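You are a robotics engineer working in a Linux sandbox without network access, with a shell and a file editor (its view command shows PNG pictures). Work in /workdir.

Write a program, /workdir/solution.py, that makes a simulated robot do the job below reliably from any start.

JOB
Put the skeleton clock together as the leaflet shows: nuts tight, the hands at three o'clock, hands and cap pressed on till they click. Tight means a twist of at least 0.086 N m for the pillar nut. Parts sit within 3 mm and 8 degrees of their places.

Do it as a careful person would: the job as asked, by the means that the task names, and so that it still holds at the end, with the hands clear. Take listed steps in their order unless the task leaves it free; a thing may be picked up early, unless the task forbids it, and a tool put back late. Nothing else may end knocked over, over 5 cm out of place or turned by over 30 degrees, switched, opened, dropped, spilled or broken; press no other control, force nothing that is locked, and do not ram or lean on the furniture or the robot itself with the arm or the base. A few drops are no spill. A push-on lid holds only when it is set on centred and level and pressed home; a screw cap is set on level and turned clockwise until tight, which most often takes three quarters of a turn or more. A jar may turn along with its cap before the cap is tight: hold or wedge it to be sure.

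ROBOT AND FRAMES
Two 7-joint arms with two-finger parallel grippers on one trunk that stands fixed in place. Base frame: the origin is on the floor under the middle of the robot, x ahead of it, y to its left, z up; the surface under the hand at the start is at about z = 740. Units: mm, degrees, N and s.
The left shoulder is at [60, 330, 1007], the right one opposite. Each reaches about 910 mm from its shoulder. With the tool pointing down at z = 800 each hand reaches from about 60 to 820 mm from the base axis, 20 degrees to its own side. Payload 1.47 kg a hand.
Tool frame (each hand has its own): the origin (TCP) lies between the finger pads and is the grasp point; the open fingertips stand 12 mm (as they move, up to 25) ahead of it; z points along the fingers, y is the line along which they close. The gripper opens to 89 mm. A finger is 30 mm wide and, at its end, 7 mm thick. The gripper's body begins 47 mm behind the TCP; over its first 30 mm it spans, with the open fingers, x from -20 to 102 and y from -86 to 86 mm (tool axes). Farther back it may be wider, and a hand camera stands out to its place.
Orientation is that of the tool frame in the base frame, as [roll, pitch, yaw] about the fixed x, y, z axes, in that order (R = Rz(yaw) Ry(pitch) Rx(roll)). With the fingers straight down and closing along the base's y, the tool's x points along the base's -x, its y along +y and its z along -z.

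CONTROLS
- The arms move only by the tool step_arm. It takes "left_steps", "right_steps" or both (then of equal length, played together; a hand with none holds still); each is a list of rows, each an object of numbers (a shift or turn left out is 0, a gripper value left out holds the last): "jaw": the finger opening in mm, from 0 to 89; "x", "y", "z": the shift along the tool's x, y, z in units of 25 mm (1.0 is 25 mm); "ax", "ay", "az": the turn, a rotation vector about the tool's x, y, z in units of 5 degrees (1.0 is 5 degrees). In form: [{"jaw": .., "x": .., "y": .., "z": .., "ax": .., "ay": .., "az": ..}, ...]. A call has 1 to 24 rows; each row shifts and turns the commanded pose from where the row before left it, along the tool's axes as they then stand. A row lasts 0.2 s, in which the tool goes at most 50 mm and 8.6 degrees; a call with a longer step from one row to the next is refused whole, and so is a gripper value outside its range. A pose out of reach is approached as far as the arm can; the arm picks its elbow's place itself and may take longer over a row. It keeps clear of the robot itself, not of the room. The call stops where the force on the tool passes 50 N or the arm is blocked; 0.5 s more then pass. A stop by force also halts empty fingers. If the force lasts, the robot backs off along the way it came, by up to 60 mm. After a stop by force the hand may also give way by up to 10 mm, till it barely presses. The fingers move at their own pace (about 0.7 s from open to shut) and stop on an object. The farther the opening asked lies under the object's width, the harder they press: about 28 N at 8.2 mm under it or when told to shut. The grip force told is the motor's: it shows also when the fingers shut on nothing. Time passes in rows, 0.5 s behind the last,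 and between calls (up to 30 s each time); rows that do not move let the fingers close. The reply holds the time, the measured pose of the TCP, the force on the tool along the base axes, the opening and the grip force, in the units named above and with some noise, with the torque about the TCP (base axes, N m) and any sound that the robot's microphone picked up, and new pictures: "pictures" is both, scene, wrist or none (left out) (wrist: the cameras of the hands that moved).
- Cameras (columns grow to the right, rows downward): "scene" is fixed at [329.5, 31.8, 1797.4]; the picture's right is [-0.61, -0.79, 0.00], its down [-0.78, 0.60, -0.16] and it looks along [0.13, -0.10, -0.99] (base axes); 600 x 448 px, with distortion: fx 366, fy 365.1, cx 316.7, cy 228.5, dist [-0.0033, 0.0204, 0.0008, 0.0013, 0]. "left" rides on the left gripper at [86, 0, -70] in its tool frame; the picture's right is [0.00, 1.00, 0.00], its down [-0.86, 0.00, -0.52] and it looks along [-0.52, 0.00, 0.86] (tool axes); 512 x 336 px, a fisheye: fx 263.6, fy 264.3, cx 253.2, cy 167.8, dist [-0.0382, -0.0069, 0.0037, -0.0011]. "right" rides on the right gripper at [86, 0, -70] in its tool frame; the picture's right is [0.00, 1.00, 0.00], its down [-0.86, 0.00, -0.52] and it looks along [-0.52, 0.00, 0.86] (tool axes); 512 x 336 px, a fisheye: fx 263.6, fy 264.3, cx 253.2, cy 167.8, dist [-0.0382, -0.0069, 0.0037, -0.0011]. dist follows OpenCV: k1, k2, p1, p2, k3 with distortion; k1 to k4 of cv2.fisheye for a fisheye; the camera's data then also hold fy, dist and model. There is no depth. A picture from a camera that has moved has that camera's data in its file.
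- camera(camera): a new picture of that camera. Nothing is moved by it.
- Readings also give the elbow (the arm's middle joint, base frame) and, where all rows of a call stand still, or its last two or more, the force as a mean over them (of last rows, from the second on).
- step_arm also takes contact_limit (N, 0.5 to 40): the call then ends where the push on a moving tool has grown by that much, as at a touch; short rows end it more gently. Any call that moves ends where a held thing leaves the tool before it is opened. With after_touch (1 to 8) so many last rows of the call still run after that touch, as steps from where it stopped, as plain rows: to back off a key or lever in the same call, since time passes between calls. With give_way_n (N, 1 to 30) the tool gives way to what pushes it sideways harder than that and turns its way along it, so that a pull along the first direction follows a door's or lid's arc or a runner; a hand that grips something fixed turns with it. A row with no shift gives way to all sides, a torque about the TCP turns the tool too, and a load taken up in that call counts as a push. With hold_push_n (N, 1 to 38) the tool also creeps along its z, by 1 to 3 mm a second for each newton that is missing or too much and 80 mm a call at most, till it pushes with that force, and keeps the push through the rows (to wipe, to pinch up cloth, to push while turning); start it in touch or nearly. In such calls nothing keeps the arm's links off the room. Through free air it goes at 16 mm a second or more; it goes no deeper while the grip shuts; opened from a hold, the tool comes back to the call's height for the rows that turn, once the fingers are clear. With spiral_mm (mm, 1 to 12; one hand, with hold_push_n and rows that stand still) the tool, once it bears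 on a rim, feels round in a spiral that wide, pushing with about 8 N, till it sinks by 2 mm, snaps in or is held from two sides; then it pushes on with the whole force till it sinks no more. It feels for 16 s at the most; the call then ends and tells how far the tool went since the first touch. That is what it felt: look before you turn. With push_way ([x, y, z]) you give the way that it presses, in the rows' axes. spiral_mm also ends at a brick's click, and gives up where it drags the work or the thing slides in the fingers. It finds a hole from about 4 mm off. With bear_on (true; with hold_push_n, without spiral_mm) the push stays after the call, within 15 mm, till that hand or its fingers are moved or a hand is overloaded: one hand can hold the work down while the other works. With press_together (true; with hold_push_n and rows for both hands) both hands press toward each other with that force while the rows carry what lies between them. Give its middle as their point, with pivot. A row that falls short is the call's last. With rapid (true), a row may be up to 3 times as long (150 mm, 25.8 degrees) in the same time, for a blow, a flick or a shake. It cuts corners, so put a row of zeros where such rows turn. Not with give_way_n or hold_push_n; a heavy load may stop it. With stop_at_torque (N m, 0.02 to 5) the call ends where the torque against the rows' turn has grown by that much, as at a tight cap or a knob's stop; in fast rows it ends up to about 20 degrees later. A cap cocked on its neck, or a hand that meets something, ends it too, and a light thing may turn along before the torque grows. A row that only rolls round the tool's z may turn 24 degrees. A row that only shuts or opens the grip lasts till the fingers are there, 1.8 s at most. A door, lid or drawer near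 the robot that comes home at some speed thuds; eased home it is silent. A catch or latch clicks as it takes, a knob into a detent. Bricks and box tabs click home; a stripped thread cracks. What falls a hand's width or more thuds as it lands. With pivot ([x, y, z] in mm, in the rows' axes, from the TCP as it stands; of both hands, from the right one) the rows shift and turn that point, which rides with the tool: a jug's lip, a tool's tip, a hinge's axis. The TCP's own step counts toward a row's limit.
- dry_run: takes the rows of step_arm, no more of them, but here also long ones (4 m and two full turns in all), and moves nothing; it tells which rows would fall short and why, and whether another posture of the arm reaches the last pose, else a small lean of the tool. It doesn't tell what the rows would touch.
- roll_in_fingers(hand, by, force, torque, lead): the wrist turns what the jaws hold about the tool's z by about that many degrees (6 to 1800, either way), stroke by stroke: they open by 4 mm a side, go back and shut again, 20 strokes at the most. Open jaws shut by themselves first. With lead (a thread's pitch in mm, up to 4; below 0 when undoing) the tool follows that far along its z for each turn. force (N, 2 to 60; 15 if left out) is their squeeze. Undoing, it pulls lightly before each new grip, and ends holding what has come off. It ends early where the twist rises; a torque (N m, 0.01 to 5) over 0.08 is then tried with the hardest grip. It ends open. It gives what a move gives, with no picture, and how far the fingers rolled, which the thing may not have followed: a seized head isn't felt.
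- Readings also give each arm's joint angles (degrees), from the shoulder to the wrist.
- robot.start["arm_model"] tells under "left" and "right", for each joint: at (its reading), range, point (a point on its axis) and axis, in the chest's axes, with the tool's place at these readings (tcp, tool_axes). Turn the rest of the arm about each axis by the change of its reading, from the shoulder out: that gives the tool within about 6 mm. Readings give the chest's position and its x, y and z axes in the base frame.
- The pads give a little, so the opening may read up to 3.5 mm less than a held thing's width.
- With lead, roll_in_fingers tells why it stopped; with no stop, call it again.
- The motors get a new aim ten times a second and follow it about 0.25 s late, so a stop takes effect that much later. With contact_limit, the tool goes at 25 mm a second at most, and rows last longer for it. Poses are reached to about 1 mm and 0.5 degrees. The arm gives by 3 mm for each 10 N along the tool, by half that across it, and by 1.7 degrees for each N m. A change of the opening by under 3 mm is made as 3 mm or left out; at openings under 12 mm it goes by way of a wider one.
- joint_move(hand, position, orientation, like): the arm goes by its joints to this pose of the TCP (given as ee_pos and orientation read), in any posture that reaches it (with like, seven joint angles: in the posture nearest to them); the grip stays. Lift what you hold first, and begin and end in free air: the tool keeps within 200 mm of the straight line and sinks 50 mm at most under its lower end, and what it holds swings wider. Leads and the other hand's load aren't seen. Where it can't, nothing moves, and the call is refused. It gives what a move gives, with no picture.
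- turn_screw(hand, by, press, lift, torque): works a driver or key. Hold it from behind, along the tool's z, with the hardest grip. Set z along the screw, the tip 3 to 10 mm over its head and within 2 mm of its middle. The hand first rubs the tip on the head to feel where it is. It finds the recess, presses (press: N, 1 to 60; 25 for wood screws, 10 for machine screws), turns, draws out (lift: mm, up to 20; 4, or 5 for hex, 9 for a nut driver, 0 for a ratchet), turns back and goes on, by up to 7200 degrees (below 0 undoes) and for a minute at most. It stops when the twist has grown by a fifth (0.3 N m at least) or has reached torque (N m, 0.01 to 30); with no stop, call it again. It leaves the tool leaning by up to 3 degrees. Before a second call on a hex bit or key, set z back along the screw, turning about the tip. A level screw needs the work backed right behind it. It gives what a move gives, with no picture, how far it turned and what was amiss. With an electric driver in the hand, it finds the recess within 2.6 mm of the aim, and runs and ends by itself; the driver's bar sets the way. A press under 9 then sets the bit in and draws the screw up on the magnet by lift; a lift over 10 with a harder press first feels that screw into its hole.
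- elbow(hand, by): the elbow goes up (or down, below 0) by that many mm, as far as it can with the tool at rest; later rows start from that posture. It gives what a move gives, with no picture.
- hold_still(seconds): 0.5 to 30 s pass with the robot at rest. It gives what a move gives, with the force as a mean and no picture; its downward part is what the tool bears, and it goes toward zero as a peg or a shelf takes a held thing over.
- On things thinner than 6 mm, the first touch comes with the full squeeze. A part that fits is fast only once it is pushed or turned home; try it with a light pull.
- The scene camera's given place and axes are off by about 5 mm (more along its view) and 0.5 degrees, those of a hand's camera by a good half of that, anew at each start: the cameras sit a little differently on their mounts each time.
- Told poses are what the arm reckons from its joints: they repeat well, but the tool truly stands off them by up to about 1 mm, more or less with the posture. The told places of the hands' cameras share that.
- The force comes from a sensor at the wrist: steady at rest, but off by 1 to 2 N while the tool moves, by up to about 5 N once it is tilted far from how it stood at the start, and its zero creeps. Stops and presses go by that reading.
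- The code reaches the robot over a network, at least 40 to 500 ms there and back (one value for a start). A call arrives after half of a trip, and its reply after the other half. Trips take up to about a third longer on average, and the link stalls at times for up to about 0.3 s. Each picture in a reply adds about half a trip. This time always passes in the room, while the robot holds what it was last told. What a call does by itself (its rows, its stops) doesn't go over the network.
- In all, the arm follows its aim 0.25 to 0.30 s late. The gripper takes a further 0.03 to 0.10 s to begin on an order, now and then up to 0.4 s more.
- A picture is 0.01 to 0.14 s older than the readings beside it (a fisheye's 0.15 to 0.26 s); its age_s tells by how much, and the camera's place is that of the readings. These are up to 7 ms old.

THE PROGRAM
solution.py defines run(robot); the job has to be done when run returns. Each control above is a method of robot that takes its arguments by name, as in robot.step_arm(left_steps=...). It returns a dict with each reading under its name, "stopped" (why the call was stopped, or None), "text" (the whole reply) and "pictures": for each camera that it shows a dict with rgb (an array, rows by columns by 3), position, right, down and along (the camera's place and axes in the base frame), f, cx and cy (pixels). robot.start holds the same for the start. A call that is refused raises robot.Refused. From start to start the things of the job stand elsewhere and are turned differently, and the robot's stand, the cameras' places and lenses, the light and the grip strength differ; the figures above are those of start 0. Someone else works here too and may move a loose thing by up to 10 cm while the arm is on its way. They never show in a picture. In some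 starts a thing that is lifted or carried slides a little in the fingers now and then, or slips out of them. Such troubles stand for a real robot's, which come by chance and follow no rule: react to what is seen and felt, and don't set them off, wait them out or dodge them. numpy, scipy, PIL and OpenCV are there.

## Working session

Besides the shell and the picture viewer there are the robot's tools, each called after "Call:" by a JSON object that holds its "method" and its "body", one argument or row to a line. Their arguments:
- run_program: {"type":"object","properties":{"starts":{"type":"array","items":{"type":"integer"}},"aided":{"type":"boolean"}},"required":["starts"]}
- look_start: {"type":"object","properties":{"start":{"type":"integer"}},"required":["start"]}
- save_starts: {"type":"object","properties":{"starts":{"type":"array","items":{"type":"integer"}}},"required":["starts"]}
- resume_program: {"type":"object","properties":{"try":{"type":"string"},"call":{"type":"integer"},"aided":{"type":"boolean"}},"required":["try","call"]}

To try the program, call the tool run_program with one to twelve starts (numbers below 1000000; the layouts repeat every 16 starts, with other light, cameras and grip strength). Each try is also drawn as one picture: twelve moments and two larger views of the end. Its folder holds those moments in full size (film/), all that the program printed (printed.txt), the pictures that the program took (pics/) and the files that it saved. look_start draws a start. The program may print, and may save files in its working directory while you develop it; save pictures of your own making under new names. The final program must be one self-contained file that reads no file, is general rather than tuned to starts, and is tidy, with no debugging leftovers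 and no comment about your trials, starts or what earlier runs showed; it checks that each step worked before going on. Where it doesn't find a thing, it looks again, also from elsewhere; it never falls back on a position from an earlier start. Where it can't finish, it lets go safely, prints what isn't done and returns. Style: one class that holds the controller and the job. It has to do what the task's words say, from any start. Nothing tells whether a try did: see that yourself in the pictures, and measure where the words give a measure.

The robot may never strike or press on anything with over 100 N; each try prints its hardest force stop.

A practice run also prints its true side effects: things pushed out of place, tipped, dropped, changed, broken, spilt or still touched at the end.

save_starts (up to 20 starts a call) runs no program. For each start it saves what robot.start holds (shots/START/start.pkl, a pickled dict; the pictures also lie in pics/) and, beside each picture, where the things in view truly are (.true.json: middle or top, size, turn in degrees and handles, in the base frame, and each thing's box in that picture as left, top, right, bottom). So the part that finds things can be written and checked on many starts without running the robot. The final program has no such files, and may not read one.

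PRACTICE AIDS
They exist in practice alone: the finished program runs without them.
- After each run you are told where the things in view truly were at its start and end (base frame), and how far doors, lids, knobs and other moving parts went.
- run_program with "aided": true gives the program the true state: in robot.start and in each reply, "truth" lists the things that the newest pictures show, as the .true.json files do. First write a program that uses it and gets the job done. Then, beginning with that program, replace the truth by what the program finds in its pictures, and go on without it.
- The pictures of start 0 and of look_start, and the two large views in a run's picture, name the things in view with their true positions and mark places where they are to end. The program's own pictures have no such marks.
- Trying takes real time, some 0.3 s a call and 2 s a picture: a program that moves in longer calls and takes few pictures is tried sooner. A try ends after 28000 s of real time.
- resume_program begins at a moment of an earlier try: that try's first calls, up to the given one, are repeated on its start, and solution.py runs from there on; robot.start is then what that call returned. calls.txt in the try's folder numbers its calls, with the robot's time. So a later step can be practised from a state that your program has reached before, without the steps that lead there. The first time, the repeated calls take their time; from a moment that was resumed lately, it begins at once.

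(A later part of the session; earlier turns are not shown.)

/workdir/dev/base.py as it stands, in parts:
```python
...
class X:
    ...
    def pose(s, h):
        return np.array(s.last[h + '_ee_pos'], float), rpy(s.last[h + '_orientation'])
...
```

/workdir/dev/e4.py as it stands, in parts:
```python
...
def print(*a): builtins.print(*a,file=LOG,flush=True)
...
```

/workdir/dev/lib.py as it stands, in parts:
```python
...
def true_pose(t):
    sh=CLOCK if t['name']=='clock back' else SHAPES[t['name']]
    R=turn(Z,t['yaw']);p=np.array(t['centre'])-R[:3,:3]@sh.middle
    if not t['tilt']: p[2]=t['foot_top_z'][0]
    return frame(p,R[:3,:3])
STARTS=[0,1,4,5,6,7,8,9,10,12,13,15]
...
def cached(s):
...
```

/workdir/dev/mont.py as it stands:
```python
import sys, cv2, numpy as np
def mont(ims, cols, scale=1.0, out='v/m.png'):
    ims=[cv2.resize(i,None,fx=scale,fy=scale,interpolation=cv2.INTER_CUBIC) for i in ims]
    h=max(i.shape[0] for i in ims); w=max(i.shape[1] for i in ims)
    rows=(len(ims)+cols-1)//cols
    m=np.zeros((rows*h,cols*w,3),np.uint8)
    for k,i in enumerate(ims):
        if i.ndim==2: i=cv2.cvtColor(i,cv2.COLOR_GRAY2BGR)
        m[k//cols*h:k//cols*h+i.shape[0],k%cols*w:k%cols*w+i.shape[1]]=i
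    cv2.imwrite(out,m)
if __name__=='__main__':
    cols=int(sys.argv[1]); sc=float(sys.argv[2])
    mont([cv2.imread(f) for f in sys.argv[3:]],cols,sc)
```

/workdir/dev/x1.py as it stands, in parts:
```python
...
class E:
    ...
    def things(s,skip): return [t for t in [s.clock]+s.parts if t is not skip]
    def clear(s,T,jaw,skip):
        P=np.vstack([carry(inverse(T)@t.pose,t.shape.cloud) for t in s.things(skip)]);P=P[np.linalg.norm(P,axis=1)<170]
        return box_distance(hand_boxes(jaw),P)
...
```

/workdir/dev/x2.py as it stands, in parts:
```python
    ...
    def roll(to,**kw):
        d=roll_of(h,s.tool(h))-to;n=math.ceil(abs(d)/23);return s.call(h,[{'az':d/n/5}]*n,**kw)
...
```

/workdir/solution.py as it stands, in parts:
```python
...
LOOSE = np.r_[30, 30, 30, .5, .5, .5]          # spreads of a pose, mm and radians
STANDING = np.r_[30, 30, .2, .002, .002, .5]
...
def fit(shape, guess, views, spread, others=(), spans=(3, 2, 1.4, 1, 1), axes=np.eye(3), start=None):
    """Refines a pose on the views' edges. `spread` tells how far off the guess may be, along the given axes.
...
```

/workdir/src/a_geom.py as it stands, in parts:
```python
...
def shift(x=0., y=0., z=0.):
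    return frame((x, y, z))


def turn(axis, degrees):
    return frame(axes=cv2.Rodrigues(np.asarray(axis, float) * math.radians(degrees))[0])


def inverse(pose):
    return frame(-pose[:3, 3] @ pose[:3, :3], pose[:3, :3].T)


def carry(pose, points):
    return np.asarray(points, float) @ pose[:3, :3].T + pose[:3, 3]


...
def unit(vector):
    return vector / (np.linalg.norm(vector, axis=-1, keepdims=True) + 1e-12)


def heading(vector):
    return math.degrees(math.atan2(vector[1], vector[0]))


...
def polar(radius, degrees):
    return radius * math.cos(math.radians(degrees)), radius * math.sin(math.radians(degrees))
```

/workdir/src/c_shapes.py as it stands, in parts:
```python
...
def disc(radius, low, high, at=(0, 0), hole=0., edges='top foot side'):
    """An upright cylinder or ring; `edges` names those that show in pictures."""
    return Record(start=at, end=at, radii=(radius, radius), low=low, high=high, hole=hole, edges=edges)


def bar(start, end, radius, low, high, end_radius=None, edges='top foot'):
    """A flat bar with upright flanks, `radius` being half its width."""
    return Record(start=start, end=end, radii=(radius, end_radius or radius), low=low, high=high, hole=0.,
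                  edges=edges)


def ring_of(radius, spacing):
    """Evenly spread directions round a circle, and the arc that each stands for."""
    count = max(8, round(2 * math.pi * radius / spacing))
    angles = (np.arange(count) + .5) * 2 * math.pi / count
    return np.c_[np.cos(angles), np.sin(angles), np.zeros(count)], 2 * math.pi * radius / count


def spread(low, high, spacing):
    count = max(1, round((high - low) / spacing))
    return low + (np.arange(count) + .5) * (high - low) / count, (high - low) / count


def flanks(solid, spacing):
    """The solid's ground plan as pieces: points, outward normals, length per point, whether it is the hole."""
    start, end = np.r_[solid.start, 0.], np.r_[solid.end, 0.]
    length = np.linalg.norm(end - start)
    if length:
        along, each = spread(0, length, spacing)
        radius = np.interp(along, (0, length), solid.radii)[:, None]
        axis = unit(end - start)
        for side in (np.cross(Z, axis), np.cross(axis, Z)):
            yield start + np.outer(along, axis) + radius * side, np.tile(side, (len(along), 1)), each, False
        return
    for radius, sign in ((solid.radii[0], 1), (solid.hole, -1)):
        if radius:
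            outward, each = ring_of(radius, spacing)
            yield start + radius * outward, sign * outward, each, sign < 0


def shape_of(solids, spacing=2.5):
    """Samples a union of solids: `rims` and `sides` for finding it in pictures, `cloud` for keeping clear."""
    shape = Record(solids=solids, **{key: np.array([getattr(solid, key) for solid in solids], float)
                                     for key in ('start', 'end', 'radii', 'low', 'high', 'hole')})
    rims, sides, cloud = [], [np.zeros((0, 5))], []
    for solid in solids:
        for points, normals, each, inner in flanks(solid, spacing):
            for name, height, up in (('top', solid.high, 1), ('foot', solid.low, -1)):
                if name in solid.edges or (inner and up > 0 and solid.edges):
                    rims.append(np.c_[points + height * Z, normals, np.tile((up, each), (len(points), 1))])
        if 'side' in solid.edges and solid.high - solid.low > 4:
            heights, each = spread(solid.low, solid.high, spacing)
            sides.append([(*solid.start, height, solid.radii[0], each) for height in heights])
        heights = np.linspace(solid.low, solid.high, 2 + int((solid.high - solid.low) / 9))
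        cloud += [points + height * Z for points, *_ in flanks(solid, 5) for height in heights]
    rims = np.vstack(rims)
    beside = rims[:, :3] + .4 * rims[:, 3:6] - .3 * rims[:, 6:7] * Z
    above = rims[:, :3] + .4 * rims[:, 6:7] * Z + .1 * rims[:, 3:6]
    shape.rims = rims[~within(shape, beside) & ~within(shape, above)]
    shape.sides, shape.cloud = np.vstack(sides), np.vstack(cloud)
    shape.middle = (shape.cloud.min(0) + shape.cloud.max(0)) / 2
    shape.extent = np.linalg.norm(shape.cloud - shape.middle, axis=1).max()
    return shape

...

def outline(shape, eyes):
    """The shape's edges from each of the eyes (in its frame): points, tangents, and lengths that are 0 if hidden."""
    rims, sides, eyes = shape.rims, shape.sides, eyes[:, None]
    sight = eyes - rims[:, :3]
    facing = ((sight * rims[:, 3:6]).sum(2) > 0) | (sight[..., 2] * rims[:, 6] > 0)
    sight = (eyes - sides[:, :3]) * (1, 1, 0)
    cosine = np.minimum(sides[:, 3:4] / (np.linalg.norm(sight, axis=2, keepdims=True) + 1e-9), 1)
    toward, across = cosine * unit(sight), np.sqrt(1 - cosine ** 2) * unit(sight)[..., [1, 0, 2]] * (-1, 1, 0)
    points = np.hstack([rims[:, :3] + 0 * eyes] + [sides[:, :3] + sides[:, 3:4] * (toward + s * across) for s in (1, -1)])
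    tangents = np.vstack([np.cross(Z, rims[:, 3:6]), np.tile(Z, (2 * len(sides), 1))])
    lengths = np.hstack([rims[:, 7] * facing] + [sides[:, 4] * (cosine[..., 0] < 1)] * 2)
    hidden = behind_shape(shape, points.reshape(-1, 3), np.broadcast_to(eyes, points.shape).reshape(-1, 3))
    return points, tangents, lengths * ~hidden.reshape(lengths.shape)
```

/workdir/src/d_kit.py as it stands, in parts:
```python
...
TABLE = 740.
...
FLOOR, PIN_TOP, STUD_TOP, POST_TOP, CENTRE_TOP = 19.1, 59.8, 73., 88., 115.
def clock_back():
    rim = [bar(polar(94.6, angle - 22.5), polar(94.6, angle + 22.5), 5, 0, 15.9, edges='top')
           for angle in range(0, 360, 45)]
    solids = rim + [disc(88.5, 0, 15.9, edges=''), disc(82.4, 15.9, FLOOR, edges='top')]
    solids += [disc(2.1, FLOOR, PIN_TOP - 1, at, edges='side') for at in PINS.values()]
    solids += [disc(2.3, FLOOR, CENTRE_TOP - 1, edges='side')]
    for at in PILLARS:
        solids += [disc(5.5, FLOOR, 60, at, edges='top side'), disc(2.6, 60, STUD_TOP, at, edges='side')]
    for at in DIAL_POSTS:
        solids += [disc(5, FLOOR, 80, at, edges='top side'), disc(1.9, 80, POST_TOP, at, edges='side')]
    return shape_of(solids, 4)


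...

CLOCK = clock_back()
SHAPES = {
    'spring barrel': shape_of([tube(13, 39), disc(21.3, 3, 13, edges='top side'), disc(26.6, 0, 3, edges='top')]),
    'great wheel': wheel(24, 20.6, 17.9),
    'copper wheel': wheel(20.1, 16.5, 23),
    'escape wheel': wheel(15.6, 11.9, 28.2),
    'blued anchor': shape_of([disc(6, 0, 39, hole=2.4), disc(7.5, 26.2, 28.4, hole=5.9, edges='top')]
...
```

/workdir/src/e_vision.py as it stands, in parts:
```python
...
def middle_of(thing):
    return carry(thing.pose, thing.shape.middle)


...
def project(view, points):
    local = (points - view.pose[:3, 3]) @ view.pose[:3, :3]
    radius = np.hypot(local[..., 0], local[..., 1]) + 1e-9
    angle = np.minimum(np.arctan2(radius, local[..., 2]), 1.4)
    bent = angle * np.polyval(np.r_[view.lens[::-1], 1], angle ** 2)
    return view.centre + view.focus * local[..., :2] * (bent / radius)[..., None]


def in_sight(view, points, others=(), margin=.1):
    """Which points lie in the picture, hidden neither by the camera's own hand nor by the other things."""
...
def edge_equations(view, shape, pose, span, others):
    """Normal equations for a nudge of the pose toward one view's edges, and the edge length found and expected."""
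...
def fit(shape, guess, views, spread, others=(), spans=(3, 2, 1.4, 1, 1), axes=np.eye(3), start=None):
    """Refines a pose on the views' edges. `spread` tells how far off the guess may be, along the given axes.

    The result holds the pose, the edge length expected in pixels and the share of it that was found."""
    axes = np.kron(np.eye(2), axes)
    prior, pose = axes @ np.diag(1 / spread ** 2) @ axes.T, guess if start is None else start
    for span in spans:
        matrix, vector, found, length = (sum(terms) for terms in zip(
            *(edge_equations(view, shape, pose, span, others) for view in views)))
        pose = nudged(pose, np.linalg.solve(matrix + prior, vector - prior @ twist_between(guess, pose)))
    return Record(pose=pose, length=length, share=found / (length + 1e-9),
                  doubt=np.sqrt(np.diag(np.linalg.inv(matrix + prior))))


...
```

```bash
cd /workdir && python3 - <<'E'
import re
s=open('src/c_shapes.py').read()
a=s.index('def flanks');b=s.index('def outline')
new='''def flanks(solid, spacing):
    """The solid's ground plan as pieces: points, outward normals, length per point, whether it is the hole."""
    start, end = np.r_[solid.start, 0.], np.r_[solid.end, 0.]
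    if np.array_equal(start, end):
        for radius, sign in ((solid.radii[0], 1), (solid.hole, -1)):
            if radius:
                outward, each = ring_of(radius, spacing)
                yield start + radius * outward, sign * outward, each, sign < 0
        return
    near, far = np.outer(solid.radii, np.cross(Z, unit(end - start)))
    ring = [start - near, end - far, end + far, start + near]
    for first, last in zip(ring, ring[1:] + ring[:1]):
        along, each = spread(0, np.linalg.norm(last - first), spacing)
        way = unit(last - first)
        yield first + np.outer(along, way), np.tile(np.cross(way, Z), (len(along), 1)), each, False


def shape_of(solids, spacing=2.5):
    """Samples a union of solids: `rims` and `sides` for finding it in pictures, `cloud` for keeping clear."""
    shape = Record(**{key: np.array([getattr(solid, key) for solid in solids], float)
                      for key in ('start', 'end', 'radii', 'low', 'high', 'hole')})
    shape.axis, shape.length = unit(shape.end - shape.start), np.linalg.norm(shape.end - shape.start, axis=1)
    rims, sides, cloud = [], [np.zeros((0, 5))], []
    for solid in solids:
        for points, normals, each, inner in flanks(solid, spacing):
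            for name, height, up in (('top', solid.high, 1), ('foot', solid.low, -1)):
                if name in solid.edges or (inner and up > 0 and solid.edges):
                    rims.append(np.c_[points + height * Z, normals, np.tile((up, each), (len(points), 1))])
        if 'side' in solid.edges and solid.high - solid.low > 4:
            heights, each = spread(solid.low, solid.high, spacing)
            sides.append([(*solid.start, height, solid.radii[0], each) for height in heights])
        heights = np.linspace(solid.low, solid.high, 2 + int((solid.high - solid.low) / 9))
        cloud += [points + height * Z for points, *_ in flanks(solid, 4) for height in heights]
    rims, cloud = np.vstack(rims), np.vstack(cloud)
    beside = rims[:, :3] + .4 * rims[:, 3:6] - .3 * rims[:, 6:7] * Z
    above = rims[:, :3] + .4 * rims[:, 6:7] * Z + .1 * rims[:, 3:6]
    shape.rims = rims[(distance_to(shape, beside) > 0) & (distance_to(shape, above) > 0)]
    shape.sides, shape.cloud = np.vstack(sides), cloud
    shape.middle = (cloud.min(0) + cloud.max(0)) / 2
    shape.extent = np.linalg.norm(cloud - shape.middle, axis=1).max()
    return shape


def off_wall(shape, points):
    """Per point and solid: how far the point lies, in plan, outside the solid's outer wall."""
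    offset = points - shape.start
    along = (offset * shape.axis).sum(-1)
    across = np.linalg.norm(offset - along[..., None] * shape.axis, axis=-1)
    share = np.clip(along / (shape.length + 1e-9), 0, 1)
    across -= shape.radii[:, 0] + share * (shape.radii[:, 1] - shape.radii[:, 0])
    return np.where(shape.length > 0, np.maximum(across, np.maximum(-along, along - shape.length)), across)


def off_plan(shape, points):
    plan = points[:, None, :2]
    in_hole = np.where(shape.hole > 0, shape.hole - np.linalg.norm(plan - shape.start, axis=-1), -np.inf)
    return np.maximum(off_wall(shape, plan), in_hole)


def distance_to(shape, points):
    """Distance from each point to the shape; below zero inside."""
    plan, level = off_plan(shape, points), np.maximum(shape.low - points[:, 2:], points[:, 2:] - shape.high)
    return (np.hypot(np.maximum(plan, 0), np.maximum(level, 0)) + np.minimum(np.maximum(plan, level), 0)).min(1)


def behind_shape(shape, points, eye, margin=-.25):
    """Which points the shape, grown by the margin, hides from the eye (all in the shape's frame)."""
    ray = eye - points + 1e-9
    times = [(height - points[:, 2:]) / ray[:, 2:] for height in (shape.low - margin, shape.high + margin)]
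    enter, leave = np.maximum(np.minimum(*times), 0), np.minimum(np.maximum(*times), 1)
    origin, way = points[:, None, :2], ray[:, None, :2]
    nearest = (((shape.start + shape.end) / 2 - origin) * way).sum(-1) / (way * way).sum(-1)
    outside = off_wall(shape, origin + way * np.clip(nearest, enter, leave)[..., None])
    farthest = np.maximum(*(np.linalg.norm(origin + way * time[..., None] - shape.start, axis=-1)
                            for time in (enter, leave)))
    return ((enter < leave) & (outside < margin) & (farthest > shape.hole - margin)).any(1)


'''
s=s[:a]+new+s[b:]
s=s.replace('"""A flat bar with upright flanks, `radius` being half its width."""','"""A flat bar with upright flanks and square ends, `radius` being half its width."""')
open('src/c_shapes.py','w').write(s)
s=open('src/d_kit.py').read()
a=s.index('    rim = [bar(');b=s.index('    solids += [disc(2.1, FLOOR')
s=s[:a]+'''    solids = [bar(polar(-92.4, angle), polar(92.4, angle), 38.3, 0, 15.9, edges='top') for angle in range(0, 180, 45)]
    solids += [disc(82.4, 15.9, FLOOR, edges='top')]
'''+s[b:]
s=s.replace("CLOCK = clock_back()\n",'''def peg_board():
    pegs = [(53, 0)] + [(x, side * y) for x, y in ((103, 48.5), (38, 57.5), (-18.5, 36)) for side in (1, -1)]
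    return shape_of([bar((-133, 0), (133, 0), 80.15, 0, 8, edges='top')]
                    + [disc(2.1, 8, 19, at, edges='top side') for at in pegs], 6)


def rack():
    rails = [bar((-155, y), (155, y), 5, 0, 12, edges='top') for y in (36, -36)]
    return shape_of(rails + [bar((x, -31), (x, 31), 7, 0, 12, edges='top') for x in (143, 89, -88)], 6)


CLOCK, PEG_BOARD, RACK = clock_back(), peg_board(), rack()
LEAFLET = shape_of([bar((0, 0), (305, 0), 215, -3, 0, edges='top')], 8)
LEAFLET_SLOPE = 61.
''')
open('src/d_kit.py','w').write(s)
E
cat > src/f_search.py <<'E'


# ---------------------------------------------------------------- searching

EDGE_WAYS = 8
CHANCE = .3          # share of edges that a wrong guess may find


def merit_of(result):
    return (result.share - CHANCE) * math.sqrt(result.length)


def chart(view, centre, half, pitch, others=()):
    """The view redrawn from above on the level plane through `centre`; rows run along x, columns along y."""
    x, y = (np.arange(-round(size / pitch), round(size / pitch) + 1) * pitch for size in half)
    grid = centre + x[:, None, None] * X + y[:, None] * Y
    coarse = cv2.resize(grid, None, fx=.25, fy=.25)
    seen = in_sight(view, coarse.reshape(-1, 3), others).reshape(coarse.shape[:2]).astype(np.float32)
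    source = cv2.GaussianBlur(view.image, (0, 0), pitch / 2.5) if pitch > 1.5 else view.image
    return Record(image=cv2.remap(source, project(view, grid).astype(np.float32), None, cv2.INTER_LINEAR),
                  seen=cv2.resize(seen, grid.shape[1::-1]) > .9, eye=view.pose[:3, 3], grid=grid, pitch=pitch)


def overview(views, centre, half, pitch):
    """One chart blended from many views, each counting most right under its camera."""
    total, weights = 0., 0.
    for view in views:
        part = chart(view, centre, half, pitch)
        weight = part.seen / (1 + (np.linalg.norm(part.grid - part.eye, axis=2) / 200) ** 20)
        weight = cv2.GaussianBlur(weight, (0, 0), 3) ** 4 / (weight + 1e-30) ** 3 * part.seen
        total, weights = total + part.image * weight[..., None], weights + weight
    return Record(image=(total / (weights[..., None] + 1e-30)).astype(np.float32), seen=weights > 0,
                  eye=centre + 1e5 * Z, grid=part.grid, pitch=pitch)


def slopes(image):
    scale = np.linalg.norm(cv2.blur(image, (3, 3)), axis=2, keepdims=True) * .3 + 30
    return [cv2.Sobel(image, -1, 1 - axis, axis) / 8 / scale for axis in (1, 0)]


def evidence(sheet):
    """Per direction of its normal: how much likelier than chance an edge runs through each cell of the chart."""
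    along_x, along_y = slopes(sheet.image)
    steep = np.array([np.linalg.norm(cos * along_x + sin * along_y, axis=2)
                      for cos, sin in (polar(1, 180 * k / EDGE_WAYS) for k in range(EDGE_WAYS))])
    strength = np.maximum(steep - .7 * np.roll(steep, EDGE_WAYS // 2, 0), 0) ** 2
    return ((strength / (strength + .1 ** 2) - CHANCE) * sheet.seen).astype(np.float32)


def sweep(shape, poses, sheets, reach, count, lifts=(0,)):
    """Slides each pose over the charts by up to `reach` cells, also lifted; gives the likeliest few."""
    size, margin = np.multiply(reach, 2) + 1, math.ceil(max(map(abs, lifts)) / sheets[0].pitch)
    scores, totals = np.zeros((len(poses), len(lifts), *size), np.float32), np.ones(len(poses))
    for sheet in sheets:
        if not hasattr(sheet, 'evidence'):
            sheet.evidence = evidence(sheet)
        windows = np.lib.stride_tricks.sliding_window_view(sheet.evidence, size + 2 * margin, (1, 2))
        corner, eye = sheet.grid[0, 0], sheet.eye
        points, tangents, lengths = outline(shape, np.einsum('nji,nj->ni', poses[:, :3, :3], eye - poses[:, :3, 3]))
        rays = points @ poses[:, :3, :3].transpose(0, 2, 1) + poses[:, None, :3, 3] - eye
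        tangents = tangents @ poses[:, :3, :3].transpose(0, 2, 1)
        tangents = tangents - rays * tangents[..., 2:] / rays[..., 2:]
        cells = (eye - corner + rays * (corner[2] - eye[2]) / rays[..., 2:])[..., :2] / sheet.pitch
        cells = np.rint(cells).astype(int) - reach - margin
        ways = np.rint(np.arctan2(-tangents[..., 0], tangents[..., 1]) / math.pi * EDGE_WAYS).astype(int) % EDGE_WAYS
        lengths = lengths * np.linalg.norm(tangents, axis=2) * ((cells >= 0) & (cells < windows.shape[1:3])).all(2)
        sight = rays.mean((0, 1))
        offsets = margin + np.clip(np.rint(np.outer(lifts, sight[:2] / -sight[2]) / sheet.pitch), -margin, margin)
        for score, way, cell, length in zip(scores, ways, cells, lengths.astype(np.float32)):
            used = length > 0
            found = np.tensordot(length[used], windows[way[used], cell[used, 0], cell[used, 1]], 1)
            score += [found[i:i + size[0], j:j + size[1]] for i, j in offsets.astype(int)]
        totals += lengths.sum(1)
    best = scores.reshape(len(poses), -1).max(1) / np.sqrt(totals)
    guesses = []
    for index in np.argsort(-best)[:count]:
        lift, *cell = np.unravel_index(scores[index].argmax(), scores[index].shape)
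        guesses.append(Record(pose=shift(*(np.subtract(cell, reach) * sheets[0].pitch), lifts[lift]) @ poses[index],
                              score=best[index]))
    return guesses


def views_of(views, point, count, others=()):
    """The nearest views that show the point."""
    around = point + np.array([[0, 0, 0], [15, 0, 0], [-15, 0, 0], [0, 15, 0], [0, -15, 0]])
    shown = [view for view in views if in_sight(view, around, others).sum() > 3]
    return sorted(shown, key=lambda view: np.linalg.norm(view.pose[:3, 3] - point))[:count]
E
cat > dev/s1.py <<'E'
from lib import *
C=np.array([620.,0,754]);H=(440,600)
def big(shape,sheet,V,base,yaws,others=(),spread=STANDING,count=3):
    c=sheet.grid.mean((0,1));poses=[]
    for y in yaws:
        p=turn(Z,y)@base;m=carry(p,shape.middle);poses.append(shift(c[0]-m[0],c[1]-m[1],0)@p)
    reach=(np.array(sheet.seen.shape)//2-int(shape.extent*.9/sheet.pitch))
    G=sweep(shape,np.array(poses),[sheet],reach,count);R=[]
    for g in G:
        W=views_of(V,carry(g.pose,shape.middle),5)
        if W: r=fit(shape,g.pose,W,spread,others,spans=(6,4,3,2,1.4,1));r.s=g.score;R.append(r)
    return sorted(R,key=merit_of,reverse=True)
if __name__=='__main__':
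  ims=[]
  for s in STARTS:
    A,L=cached(s);V=[v for v in A if v.tag=='survey'];t0=time.time()
    sh=overview(V,C,H,3.5);t1=time.time();T={t['name']:t for t in L};out=[]
    im=sh.image[::-1,::-1,::-1].astype(np.uint8).copy();O=[]
    for name,shape,base,yaws,sp in(('clock back',CLOCK,shift(z=740),range(0,45,5),STANDING),('enamel dial',SHAPES['enamel dial'],shift(z=752),[0],LOOSE),('front plate',SHAPES['front plate'],shift(z=752),range(0,360,6),LOOSE),('board',PEG_BOARD,shift(z=740),range(0,180,4),STANDING),('rack',RACK,shift(z=740),range(0,360,4),STANDING)):
        t2=time.time();R=big(shape,sh,V,base,yaws,O,sp);r=R[0];O.append(Record(shape=shape,pose=r.pose))
        e=(carry(r.pose,shape.middle)-T[name]['centre']).round(0) if name in T else r.pose[:3,3].round(0)
        out.append(f"{name[:5]} {e} y{heading(r.pose[:,0]):.0f} s{r.s:.1f} {r.share:.2f} {time.time()-t2:.1f}s")
        P=carry(r.pose,shape.rims[:,:3]);u=((sh.grid[-1,-1]-P)[:,:2]/sh.pitch).round().astype(int)
        for i,j in u: cv2.circle(im,(j,i),0,(0,255,255))
    print(s,f'{t1-t0:.1f}s',' | '.join(out));ims.append(im)
  mont(ims,4,1.4)
E
rm /tmp/c*.pkl; export OMP_NUM_THREADS=1 OPENBLAS_NUM_THREADS=1; time python3 dev/s1.py
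```

```text
0 0.4s clock [1. 2. 0.] y1 s13.4 0.36 1.0s | ename [-1.  0.  0.] y1 s16.4 0.49 0.1s | front [-1.  1.  2.] y-104 s10.6 0.54 1.1s | board [ 619. -204.  741.] y0 s19.2 0.70 0.5s | rack [505. 229. 740.] y-14 s12.5 0.46 0.7s
1 0.3s clock [ 1.  0. -0.] y-0 s14.9 0.37 0.9s | ename [-0.  1. -0.] y-6 s16.3 0.61 0.1s | front [-1. -0.  1.] y-83 s11.6 0.57 1.1s | board [ 618. -155.  741.] y-0 s12.8 0.74 0.5s | rack [562. 293. 740.] y7 s14.6 0.63 0.9s
4 0.3s clock [-55. 207.   0.] y-2 s16.0 0.16 0.7s | ename [-1.  1. -2.] y-1 s16.2 0.48 0.1s | front [-2. -1.  2.] y-90 s11.5 0.65 0.9s | board [ 617. -154.  741.] y0 s19.5 0.54 0.5s | rack [583. 257. 740.] y0 s12.2 0.58 0.8s
5 0.3s clock [ 0.  0. -0.] y-1 s15.1 0.30 0.9s | ename [ 1. -0.  1.] y-4 s16.2 0.57 0.1s | front [1. 0. 1.] y-81 s11.5 0.59 0.8s | board [ 712. -151.  741.] y1 s12.5 0.62 0.4s | rack [684. 271. 741.] y9 s14.1 0.61 0.8s
6 0.3s clock [-0.  1.  0.] y3 s12.6 0.34 0.7s | ename [-1.  3. -1.] y5 s16.2 0.63 0.0s | front [-2.  2.  0.] y-15 s8.2 0.72 0.8s | board [718. -55. 741.] y0 s12.5 0.57 0.4s | rack [652. 381. 740.] y-9 s13.3 0.71 0.6s
7 0.3s clock [-19. 210.   0.] y35 s15.0 0.17 0.6s | ename [-1.  0.  1.] y0 s16.3 0.54 0.1s | front [-2.  0.  1.] y-90 s12.7 0.57 0.8s | board [ 616. -153.  741.] y0 s11.6 0.56 0.4s | rack [639. 258. 740.] y-0 s12.5 0.74 0.7s
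8 0.3s clock [-35. 232.  -0.] y40 s14.0 0.14 0.6s | ename [-0.  0. -1.] y1 s16.1 0.59 0.1s | front [-0. -0.  0.] y-89 s13.5 0.45 0.8s | board [ 616. -253.  741.] y1 s12.4 0.58 0.4s | rack [601. 181. 740.] y-180 s14.4 0.55 0.6s
9 0.3s clock [ -5. 254.  -0.] y40 s13.4 0.14 0.6s | ename [-0.  0.  1.] y-0 s16.2 0.52 0.1s | front [-1.  1.  1.] y-94 s12.5 0.59 0.8s | board [ 667. -253.  741.] y0 s17.9 0.64 0.3s | rack [607. 200. 741.] y-4 s14.5 0.58 0.6s
10 0.3s clock [0. 1. 1.] y3 s14.2 0.39 0.8s | ename [ 0.  2. -0.] y-4 s16.3 0.61 0.0s | front [-0.  1.  1.] y-80 s11.4 0.70 0.6s | board [668. -55. 741.] y0 s18.8 0.66 0.4s | rack [643. 406. 740.] y-171 s11.9 0.58 0.6s
12 0.3s clock [2. 0. 0.] y0 s13.6 0.41 0.8s | ename [0. 0. 0.] y2 s16.2 0.65 0.1s | front [-0.  0.  0.] y-88 s12.6 0.67 1.0s | board [ 619. -155.  740.] y-0 s11.5 0.63 0.5s | rack [539. 305. 740.] y2 s14.5 0.67 0.8s
13 0.3s clock [-0.  1. -0.] y2 s14.3 0.27 0.9s | ename [-1.  2. -1.] y-2 s16.2 0.50 0.1s | front [-1.  1.  0.] y-78 s6.8 0.52 0.8s | board [ 617. -204.  740.] y0 s12.7 0.56 0.4s | rack [588. 241. 740.] y12 s15.4 0.51 0.8s
15 0.3s clock [-1. -0.  0.] y0 s13.6 0.31 0.9s | ename [-2.  1. -1.] y1 s16.5 0.58 0.1s | front [-3.  1. -1.] y-92 s5.3 0.56 0.8s | board [ 617. -104.  741.] y0 s18.7 0.51 0.4s | rack [623. 361. 740.] y-13 s13.9 0.57 0.6s
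real	0m48.966s
user	0m44.421s
sys	0m4.359s
```

View /workdir/v/m.png

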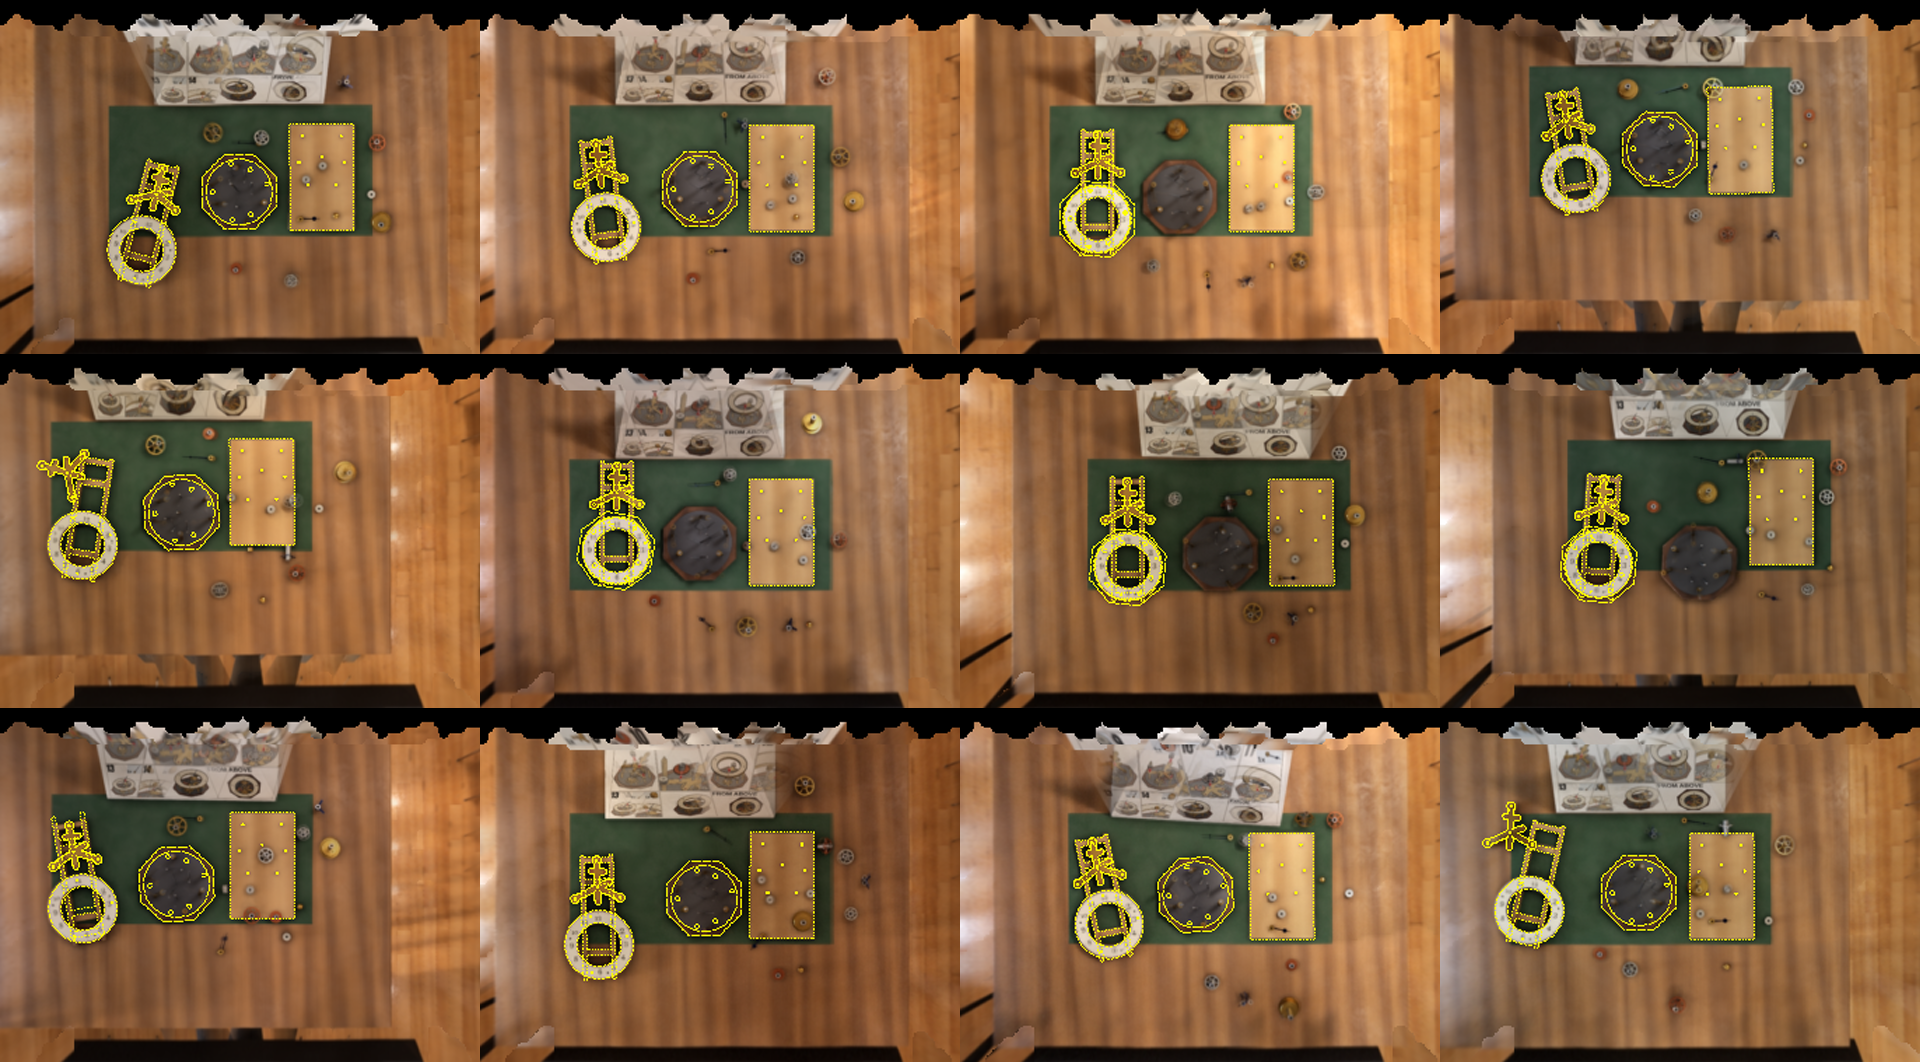

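```bash
cd /workdir && python3 - <<'E'
s=open('src/f_search.py').read()
s=s.replace('''def overview(views, centre, half, pitch):''','''def overview(views, centre, half, pitch, others=()):''').replace("part = chart(view, centre, half, pitch)\n","part = chart(view, centre, half, pitch, others)\n")
s=s.replace('''        weight = part.seen / (1 + (np.linalg.norm(part.grid - part.eye, axis=2) / 200) ** 20)
        weight = cv2.GaussianBlur(weight, (0, 0), 3) ** 4 / (weight + 1e-30) ** 3 * part.seen
''','''        weight = part.seen * cv2.blur(part.seen * 1., (9, 9)) ** 4 * (np.linalg.norm(part.grid - part.eye, axis=2) / 200) ** -20
''')
s=s.replace('''    size, margin = np.multiply(reach, 2) + 1, math.ceil(max(map(abs, lifts)) / sheets[0].pitch)
''','''    size = np.multiply(reach, 2) + 1
''').replace('''        windows = np.lib.stride_tricks.sliding_window_view(sheet.evidence, size + 2 * margin, (1, 2))
        corner, eye = sheet.grid[0, 0], sheet.eye
''','''        corner, eye = sheet.grid[0, 0], sheet.eye
        sight = carry(poses[0], shape.middle) - eye
        offsets = np.rint(np.outer(lifts, sight[:2] / -sight[2]) / sheet.pitch).clip(-8, 8).astype(int)
        least = offsets.min(0)
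        windows = np.lib.stride_tricks.sliding_window_view(sheet.evidence, size + offsets.max(0) - least, (1, 2))
''').replace("- reach - margin","- reach + least").replace('''        sight = rays.mean((0, 1))
        offsets = margin + np.clip(np.rint(np.outer(lifts, sight[:2] / -sight[2]) / sheet.pitch), -margin, margin)
''','').replace("for i, j in offsets.astype(int)]","for i, j in offsets - least]")
s+='''

def rest_on(things, shape, pose):
    """The pose, raised or lowered until the shape rests on the table or on one of the things."""
    points = carry(pose, shape.cloud)
    ground = np.full(len(points), TABLE)
    for thing in things:
        if np.linalg.norm((middle_of(thing) - points.mean(0))[:2]) < thing.shape.extent + shape.extent:
            broad = thing.shape.radii[:, 0] > 3
            under = (off_plan(thing.shape, carry(inverse(thing.pose), points)) < -1) & broad
            ground = np.maximum(ground, (under * (thing.shape.high + thing.pose[2, 3])).max(1))
    return shift(z=(ground - points[:, 2]).max()) @ pose


def find_large(shape, height, yaws, sheet, views, others, spread=STANDING, count=3):
    """The best fit of a large flat thing anywhere on the overview, which then no longer shows it."""
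    centre = sheet.grid.mean((0, 1)) * (1, 1, 0) + height * Z
    poses = np.array([shift(*centre) @ turn(Z, yaw) @ shift(*shape.middle * (-1, -1, 0)) for yaw in yaws])
    reach = np.array(sheet.seen.shape) // 2 - int(shape.extent * .9 / sheet.pitch)
    fits = [fit(shape, guess.pose, views_of(views, carry(guess.pose, shape.middle), 5), spread, others, (6, 4, 3, 2, 1.4, 1))
            for guess in sweep(shape, poses, [sheet], reach, count)]
    best = max(fits, key=merit_of)
    covered = off_plan(shape, carry(inverse(best.pose), sheet.grid.reshape(-1, 3))).min(1) < 5
    covered = covered.reshape(sheet.seen.shape)
    sheet.seen, sheet.evidence = sheet.seen & ~covered, sheet.evidence * ~covered
    return best


def find_leaflet(sheet):
    """The pose of the leaflet, from the near edge of the largest stretch of white paper."""
    pale = sheet.seen & (sheet.image.min(2) > .68 * sheet.image.max(2)) & (sheet.image.min(2) > 70)
    pale = cv2.morphologyEx(pale.astype(np.uint8), cv2.MORPH_CLOSE, np.ones((5, 5)))
    _, labels, sizes, _ = cv2.connectedComponentsWithStats(cv2.morphologyEx(pale, cv2.MORPH_OPEN, np.ones((5, 5))))
    if len(sizes) < 2 or sizes[1:, 4].max() * sheet.pitch ** 2 < 8000:
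        return None
    paper = labels == 1 + sizes[1:, 4].argmax()
    columns = np.flatnonzero(paper.any(0))
    edge = sheet.grid[paper.argmax(0)[columns], columns]
    edge = edge[np.abs(edge[:, 0] - np.median(edge[:, 0])) < 18]
    slope, offset = np.polyfit(edge[:, 1], edge[:, 0], 1)
    y = (edge[0, 1] + edge[-1, 1]) / 2
    return shift(offset + slope * y - 8, y, TABLE) @ turn(Z, -math.degrees(slope)) @ turn(Y, -LEAFLET_SLOPE)


def busy_spots(sheet):
    """Places on the chart where edges of several directions meet, the busiest first."""
    clear = cv2.erode(sheet.seen.astype(np.uint8), np.ones((5, 5)))[..., None]
    along_x, along_y = (slope * clear for slope in slopes(sheet.image))
    xx, yy, xy = (cv2.GaussianBlur((a * b).sum(2), (0, 0), 6 / sheet.pitch)
                  for a, b in ((along_x, along_x), (along_y, along_y), (along_x, along_y)))
    busy = np.sqrt(np.maximum((xx + yy) / 2 - np.hypot((xx - yy) / 2, xy), 0))
    peaks = (busy == cv2.dilate(busy, np.ones((2 * round(9 / sheet.pitch) + 1,) * 2))) & (busy > .03)
    return sheet.grid[peaks][np.argsort(-busy[peaks])], np.sort(busy[peaks])[::-1]
'''
open('src/f_search.py','w').write(s)
s=open('src/e_vision.py').read()
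s=s.replace('''    for span in spans:
        matrix, vector, found, length = (sum(terms) for terms in zip(
            *(edge_equations(view, shape, pose, span, others) for view in views)))
''','''    for span in spans:
        matrix, vector, found, length = np.zeros((6, 6)), np.zeros(6), 0., 0.
        for view in views:
            terms = edge_equations(view, shape, pose, span, others)
            matrix, vector, found, length = matrix + terms[0], vector + terms[1], found + terms[2], length + terms[3]
''')
open('src/e_vision.py','w').write(s)
E
cat > dev/s2.py <<'E'
from lib import *
C=np.array([620.,0,754]);H=(440,600)
def bigs(s):
    A,L=cached(s);V=[v for v in A if v.tag=='survey'];sh=overview(V,C,H,3.5);O=[];T={t['name']:t for t in L};out=[]
    for name,shape,z,yaws,sp,n in(('enamel dial',SHAPES['enamel dial'],752,[0],LOOSE,1),('clock back',CLOCK,740,range(0,45,5),STANDING,2),('board',PEG_BOARD,740,range(0,360,4),STANDING,4),('front plate',SHAPES['front plate'],752,range(0,360,6),LOOSE,3),('rack',RACK,740,range(0,360,4),STANDING,5)):
        r=find_large(shape,z,yaws,sh,V,O,sp,n)
        if name=='clock back':
            W=views_of(V,r.pose[:3,3],5);R=[fit(CLOCK,r.pose@turn(Z,a),W,STANDING,O,(4,3,2,1.4)) for a in range(0,360,45)];R.sort(key=merit_of,reverse=True);r=R[0];out.append(f'[{R[1].share:.2f}]')
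        O.append(Record(name=name,shape=shape,pose=r.pose))
        e=(carry(r.pose,shape.middle)-T[name]['centre']).round(0) if name in T else r.pose[:3,3].round(0)
        out.append(f"{name[:5]} {e} y{heading(r.pose[:,0]):.0f} {r.share:.2f}")
    p=find_leaflet(sh);r=fit(LEAFLET,p,views_of(V,p[:3,3],8),np.r_[8,15,.2,.002,.002,.03],(),(6,4,3,2,1.4,1));O.append(Record(name='leaflet',shape=LEAFLET,pose=r.pose));out.append(f'leaf {p[:2,3]} {r.pose[:2,3]} {heading(r.pose[:,0]):.1f} {r.share:.2f}')
    print(s,' | '.join(out));return O
if __name__=='__main__':
  ims=[]
  for s in STARTS:
    O=bigs(s);pickle.dump([(o.name,o.pose) for o in O],open(f'/tmp/b{s}.pkl','wb'))
    A,L=cached(s);V=[v for v in A if v.tag=='survey'];t0=time.time();sh=overview(V,np.array([620.,0,750]),H,2,O);S,b=busy_spots(sh)
    im=(sh.image*sh.seen[...,None])[::-1,::-1,::-1].astype(np.uint8).copy()
    for (i,j),k in zip(((sh.grid[-1,-1]-S)[:,:2]/sh.pitch).round().astype(int),b): cv2.circle(im,(j,i),int(k*100),(0,255,255))
    w=[]
    for t in L:
        if t['name'] in SHAPES and t['name'] not in('enamel dial','front plate'):
            c=true_pose(t)[:3,3] if 'hand' in t['name'] and not t['tilt'] else np.array(t['centre']);d=np.linalg.norm((S-c)[:,:2],axis=1);k=d.argmin()
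            if d[k]>9 or b[k]<.06: w.append(f"{t['name']} d{d[k]:.0f} b{b[k]:.3f} #{k}")
    print('   spots',len(S),(b>.05).sum(),f'{time.time()-t0:.1f}s',w);ims.append(im)
  mont(ims,4,.8)
E
export OMP_NUM_THREADS=1 OPENBLAS_NUM_THREADS=1; time python3 dev/s2.py
```

```text
0 ename [-1.  0.  0.] y1 0.49 | [0.43] | clock [1. 1. 0.] y-89 0.61 | board [ 619. -204.  741.] y0 0.70 | front [-1.  1.  2.] y-104 0.54 | rack [505. 229. 740.] y-14 0.46 | leaf [795.77   1.75] [803.86   1.04] 0.4 0.49
   spots 138 67 1.0s ['great wheel d11 b0.220 #17', 'hour wheel d11 b0.359 #4', 'minute hand d19 b0.359 #4']
1 ename [-0.  1. -0.] y-6 0.61 | [0.41] | clock [ 1. -0.  0.] y-90 0.55 | board [ 618. -155.  741.] y-0 0.74 | front [-1. -0.  1.] y-83 0.57 | rack [562. 293. 740.] y7 0.63 | leaf [795.76  49.  ] [803.58  49.64] -0.1 0.50
   spots 161 79 1.1s []
4 ename [-1.  1. -0.] y0 0.45 | [0.38] | clock [-0.  0.  1.] y-89 0.53 | board [ 617. -154.  741.] y0 0.54 | front [-2. -1.  2.] y-90 0.65 | rack [583. 257. 741.] y0 0.57 | leaf [795.73  49.  ] [803.14  47.83] -0.3 0.39
   spots 160 77 1.0s ['great wheel d10 b0.234 #13', 'escape wheel d9 b0.243 #11', 'blued anchor d11 b0.252 #10', 'hour wheel d9 b0.306 #4']
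5 ename [ 1. -0.  1.] y-4 0.57 | [0.40] | clock [-0.  0. -0.] y-90 0.52 | board [ 712. -151.  741.] y1 0.62 | front [1. 0. 1.] y-81 0.59 | rack [684. 271. 741.] y9 0.61 | leaf [893.42  49.  ] [903.82  50.52] 0.6 0.52
   spots 186 112 1.0s ['great wheel d9 b0.443 #2']
6 ename [-1.  3. -1.] y5 0.63 | [0.40] | clock [-0.  1.  0.] y92 0.55 | board [718. -55. 741.] y0 0.57 | front [-2.  2.  0.] y-15 0.72 | rack [652. 381. 740.] y-9 0.71 | leaf [893.36  38.5 ] [903.65  38.61] -0.4 0.40
   spots 191 112 1.0s ['spring barrel d9 b0.142 #52', 'great wheel d13 b0.411 #3', 'blued anchor d14 b0.254 #20', 'hour hand d18 b0.075 #80']
7 ename [-1.  0.  1.] y0 0.55 | [0.36] | clock [-0. -0.  1.] y-90 0.50 | board [ 616. -153.  741.] y0 0.56 | front [-2.  0.  1.] y-90 0.57 | rack [639. 258. 741.] y-0 0.69 | leaf [794.09  49.  ] [802.21  46.37] 0.4 0.47
   spots 165 84 1.0s ['great wheel d14 b0.296 #6', 'copper wheel d10 b0.262 #13', 'hour wheel d11 b0.363 #1', 'pillar nut d11 b0.182 #22']
8 ename [-0.  0. -0.] y0 0.51 | [0.38] | clock [-1.  1. -0.] y-91 0.48 | board [ 616. -253.  741.] y1 0.58 | front [-0. -0.  0.] y-89 0.45 | rack [601. 181. 740.] y-179 0.53 | leaf [796.85 -64.75] [802.3  -67.05] 0.1 0.37
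   spots 131 60 1.0s ['great wheel d11 b0.197 #23', 'copper wheel d13 b0.317 #5', 'blued anchor d9 b0.314 #6']
9 ename [-0.  0.  1.] y2 0.50 | [0.43] | clock [ 0.  2. -0.] y88 0.63 | board [ 667. -254.  741.] y0 0.65 | front [-1.  1.  1.] y-94 0.59 | rack [606. 200. 741.] y-4 0.54 | leaf [843.29 -49.  ] [853.7  -49.37] 0.1 0.72
   spots 140 80 1.1s ['great wheel d9 b0.441 #1', 'blued anchor d18 b0.381 #5']
10 ename [ 0.  2. -0.] y-4 0.61 | [0.46] | clock [1. 1. 1.] y-87 0.63 | board [668. -55. 741.] y0 0.66 | front [-0.  1.  1.] y-80 0.70 | rack [628. 403. 740.] y-171 0.63 | leaf [826.39 120.75] [835.23 124.68] -0.6 0.54
   spots 180 89 0.9s ['great wheel d9 b0.303 #12', 'pillar nut d10 b0.316 #11']
12 ename [0. 0. 0.] y2 0.65 | [0.47] | clock [ 1. -0.  0.] y-90 0.64 | board [ 619. -155.  740.] y-0 0.63 | front [-0.  0.  0.] y-88 0.67 | rack [539. 305. 740.] y2 0.67 | leaf [781.45  77.  ] [789.32  77.49] 0.7 0.48
   spots 165 65 0.8s ['great wheel d11 b0.405 #3', 'copper wheel d17 b0.509 #0', 'hour hand d29 b0.291 #13']
13 ename [-1.  2. -1.] y-2 0.50 | [0.35] | clock [-0.  1. -0.] y-86 0.45 | board [ 617. -204.  740.] y0 0.56 | front [-1.  1.  0.] y-78 0.52 | rack [588. 241. 740.] y12 0.51 | leaf [773.55   8.75] [778.76   7.99] -3.1 0.48
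   spots 188 71 0.9s ['spring barrel d19 b0.143 #29', 'great wheel d16 b0.234 #16', 'escape wheel d12 b0.243 #15', 'blued anchor d13 b0.194 #22']
15 ename [-2.  1. -1.] y1 0.58 | [0.38] | clock [-0. -1.  0.] y-90 0.52 | board [ 617. -104.  741.] y0 0.51 | front [-3.  1. -1.] y-92 0.56 | rack [623. 361. 740.] y-13 0.57 | leaf [794.18  99.75] [802.14 102.27] 0.3 0.43
   spots 154 63 1.0s ['great wheel d12 b0.330 #6', 'escape wheel d12 b0.303 #9']
real	1m15.055s
user	1m6.973s
sys	0m8.686s
```

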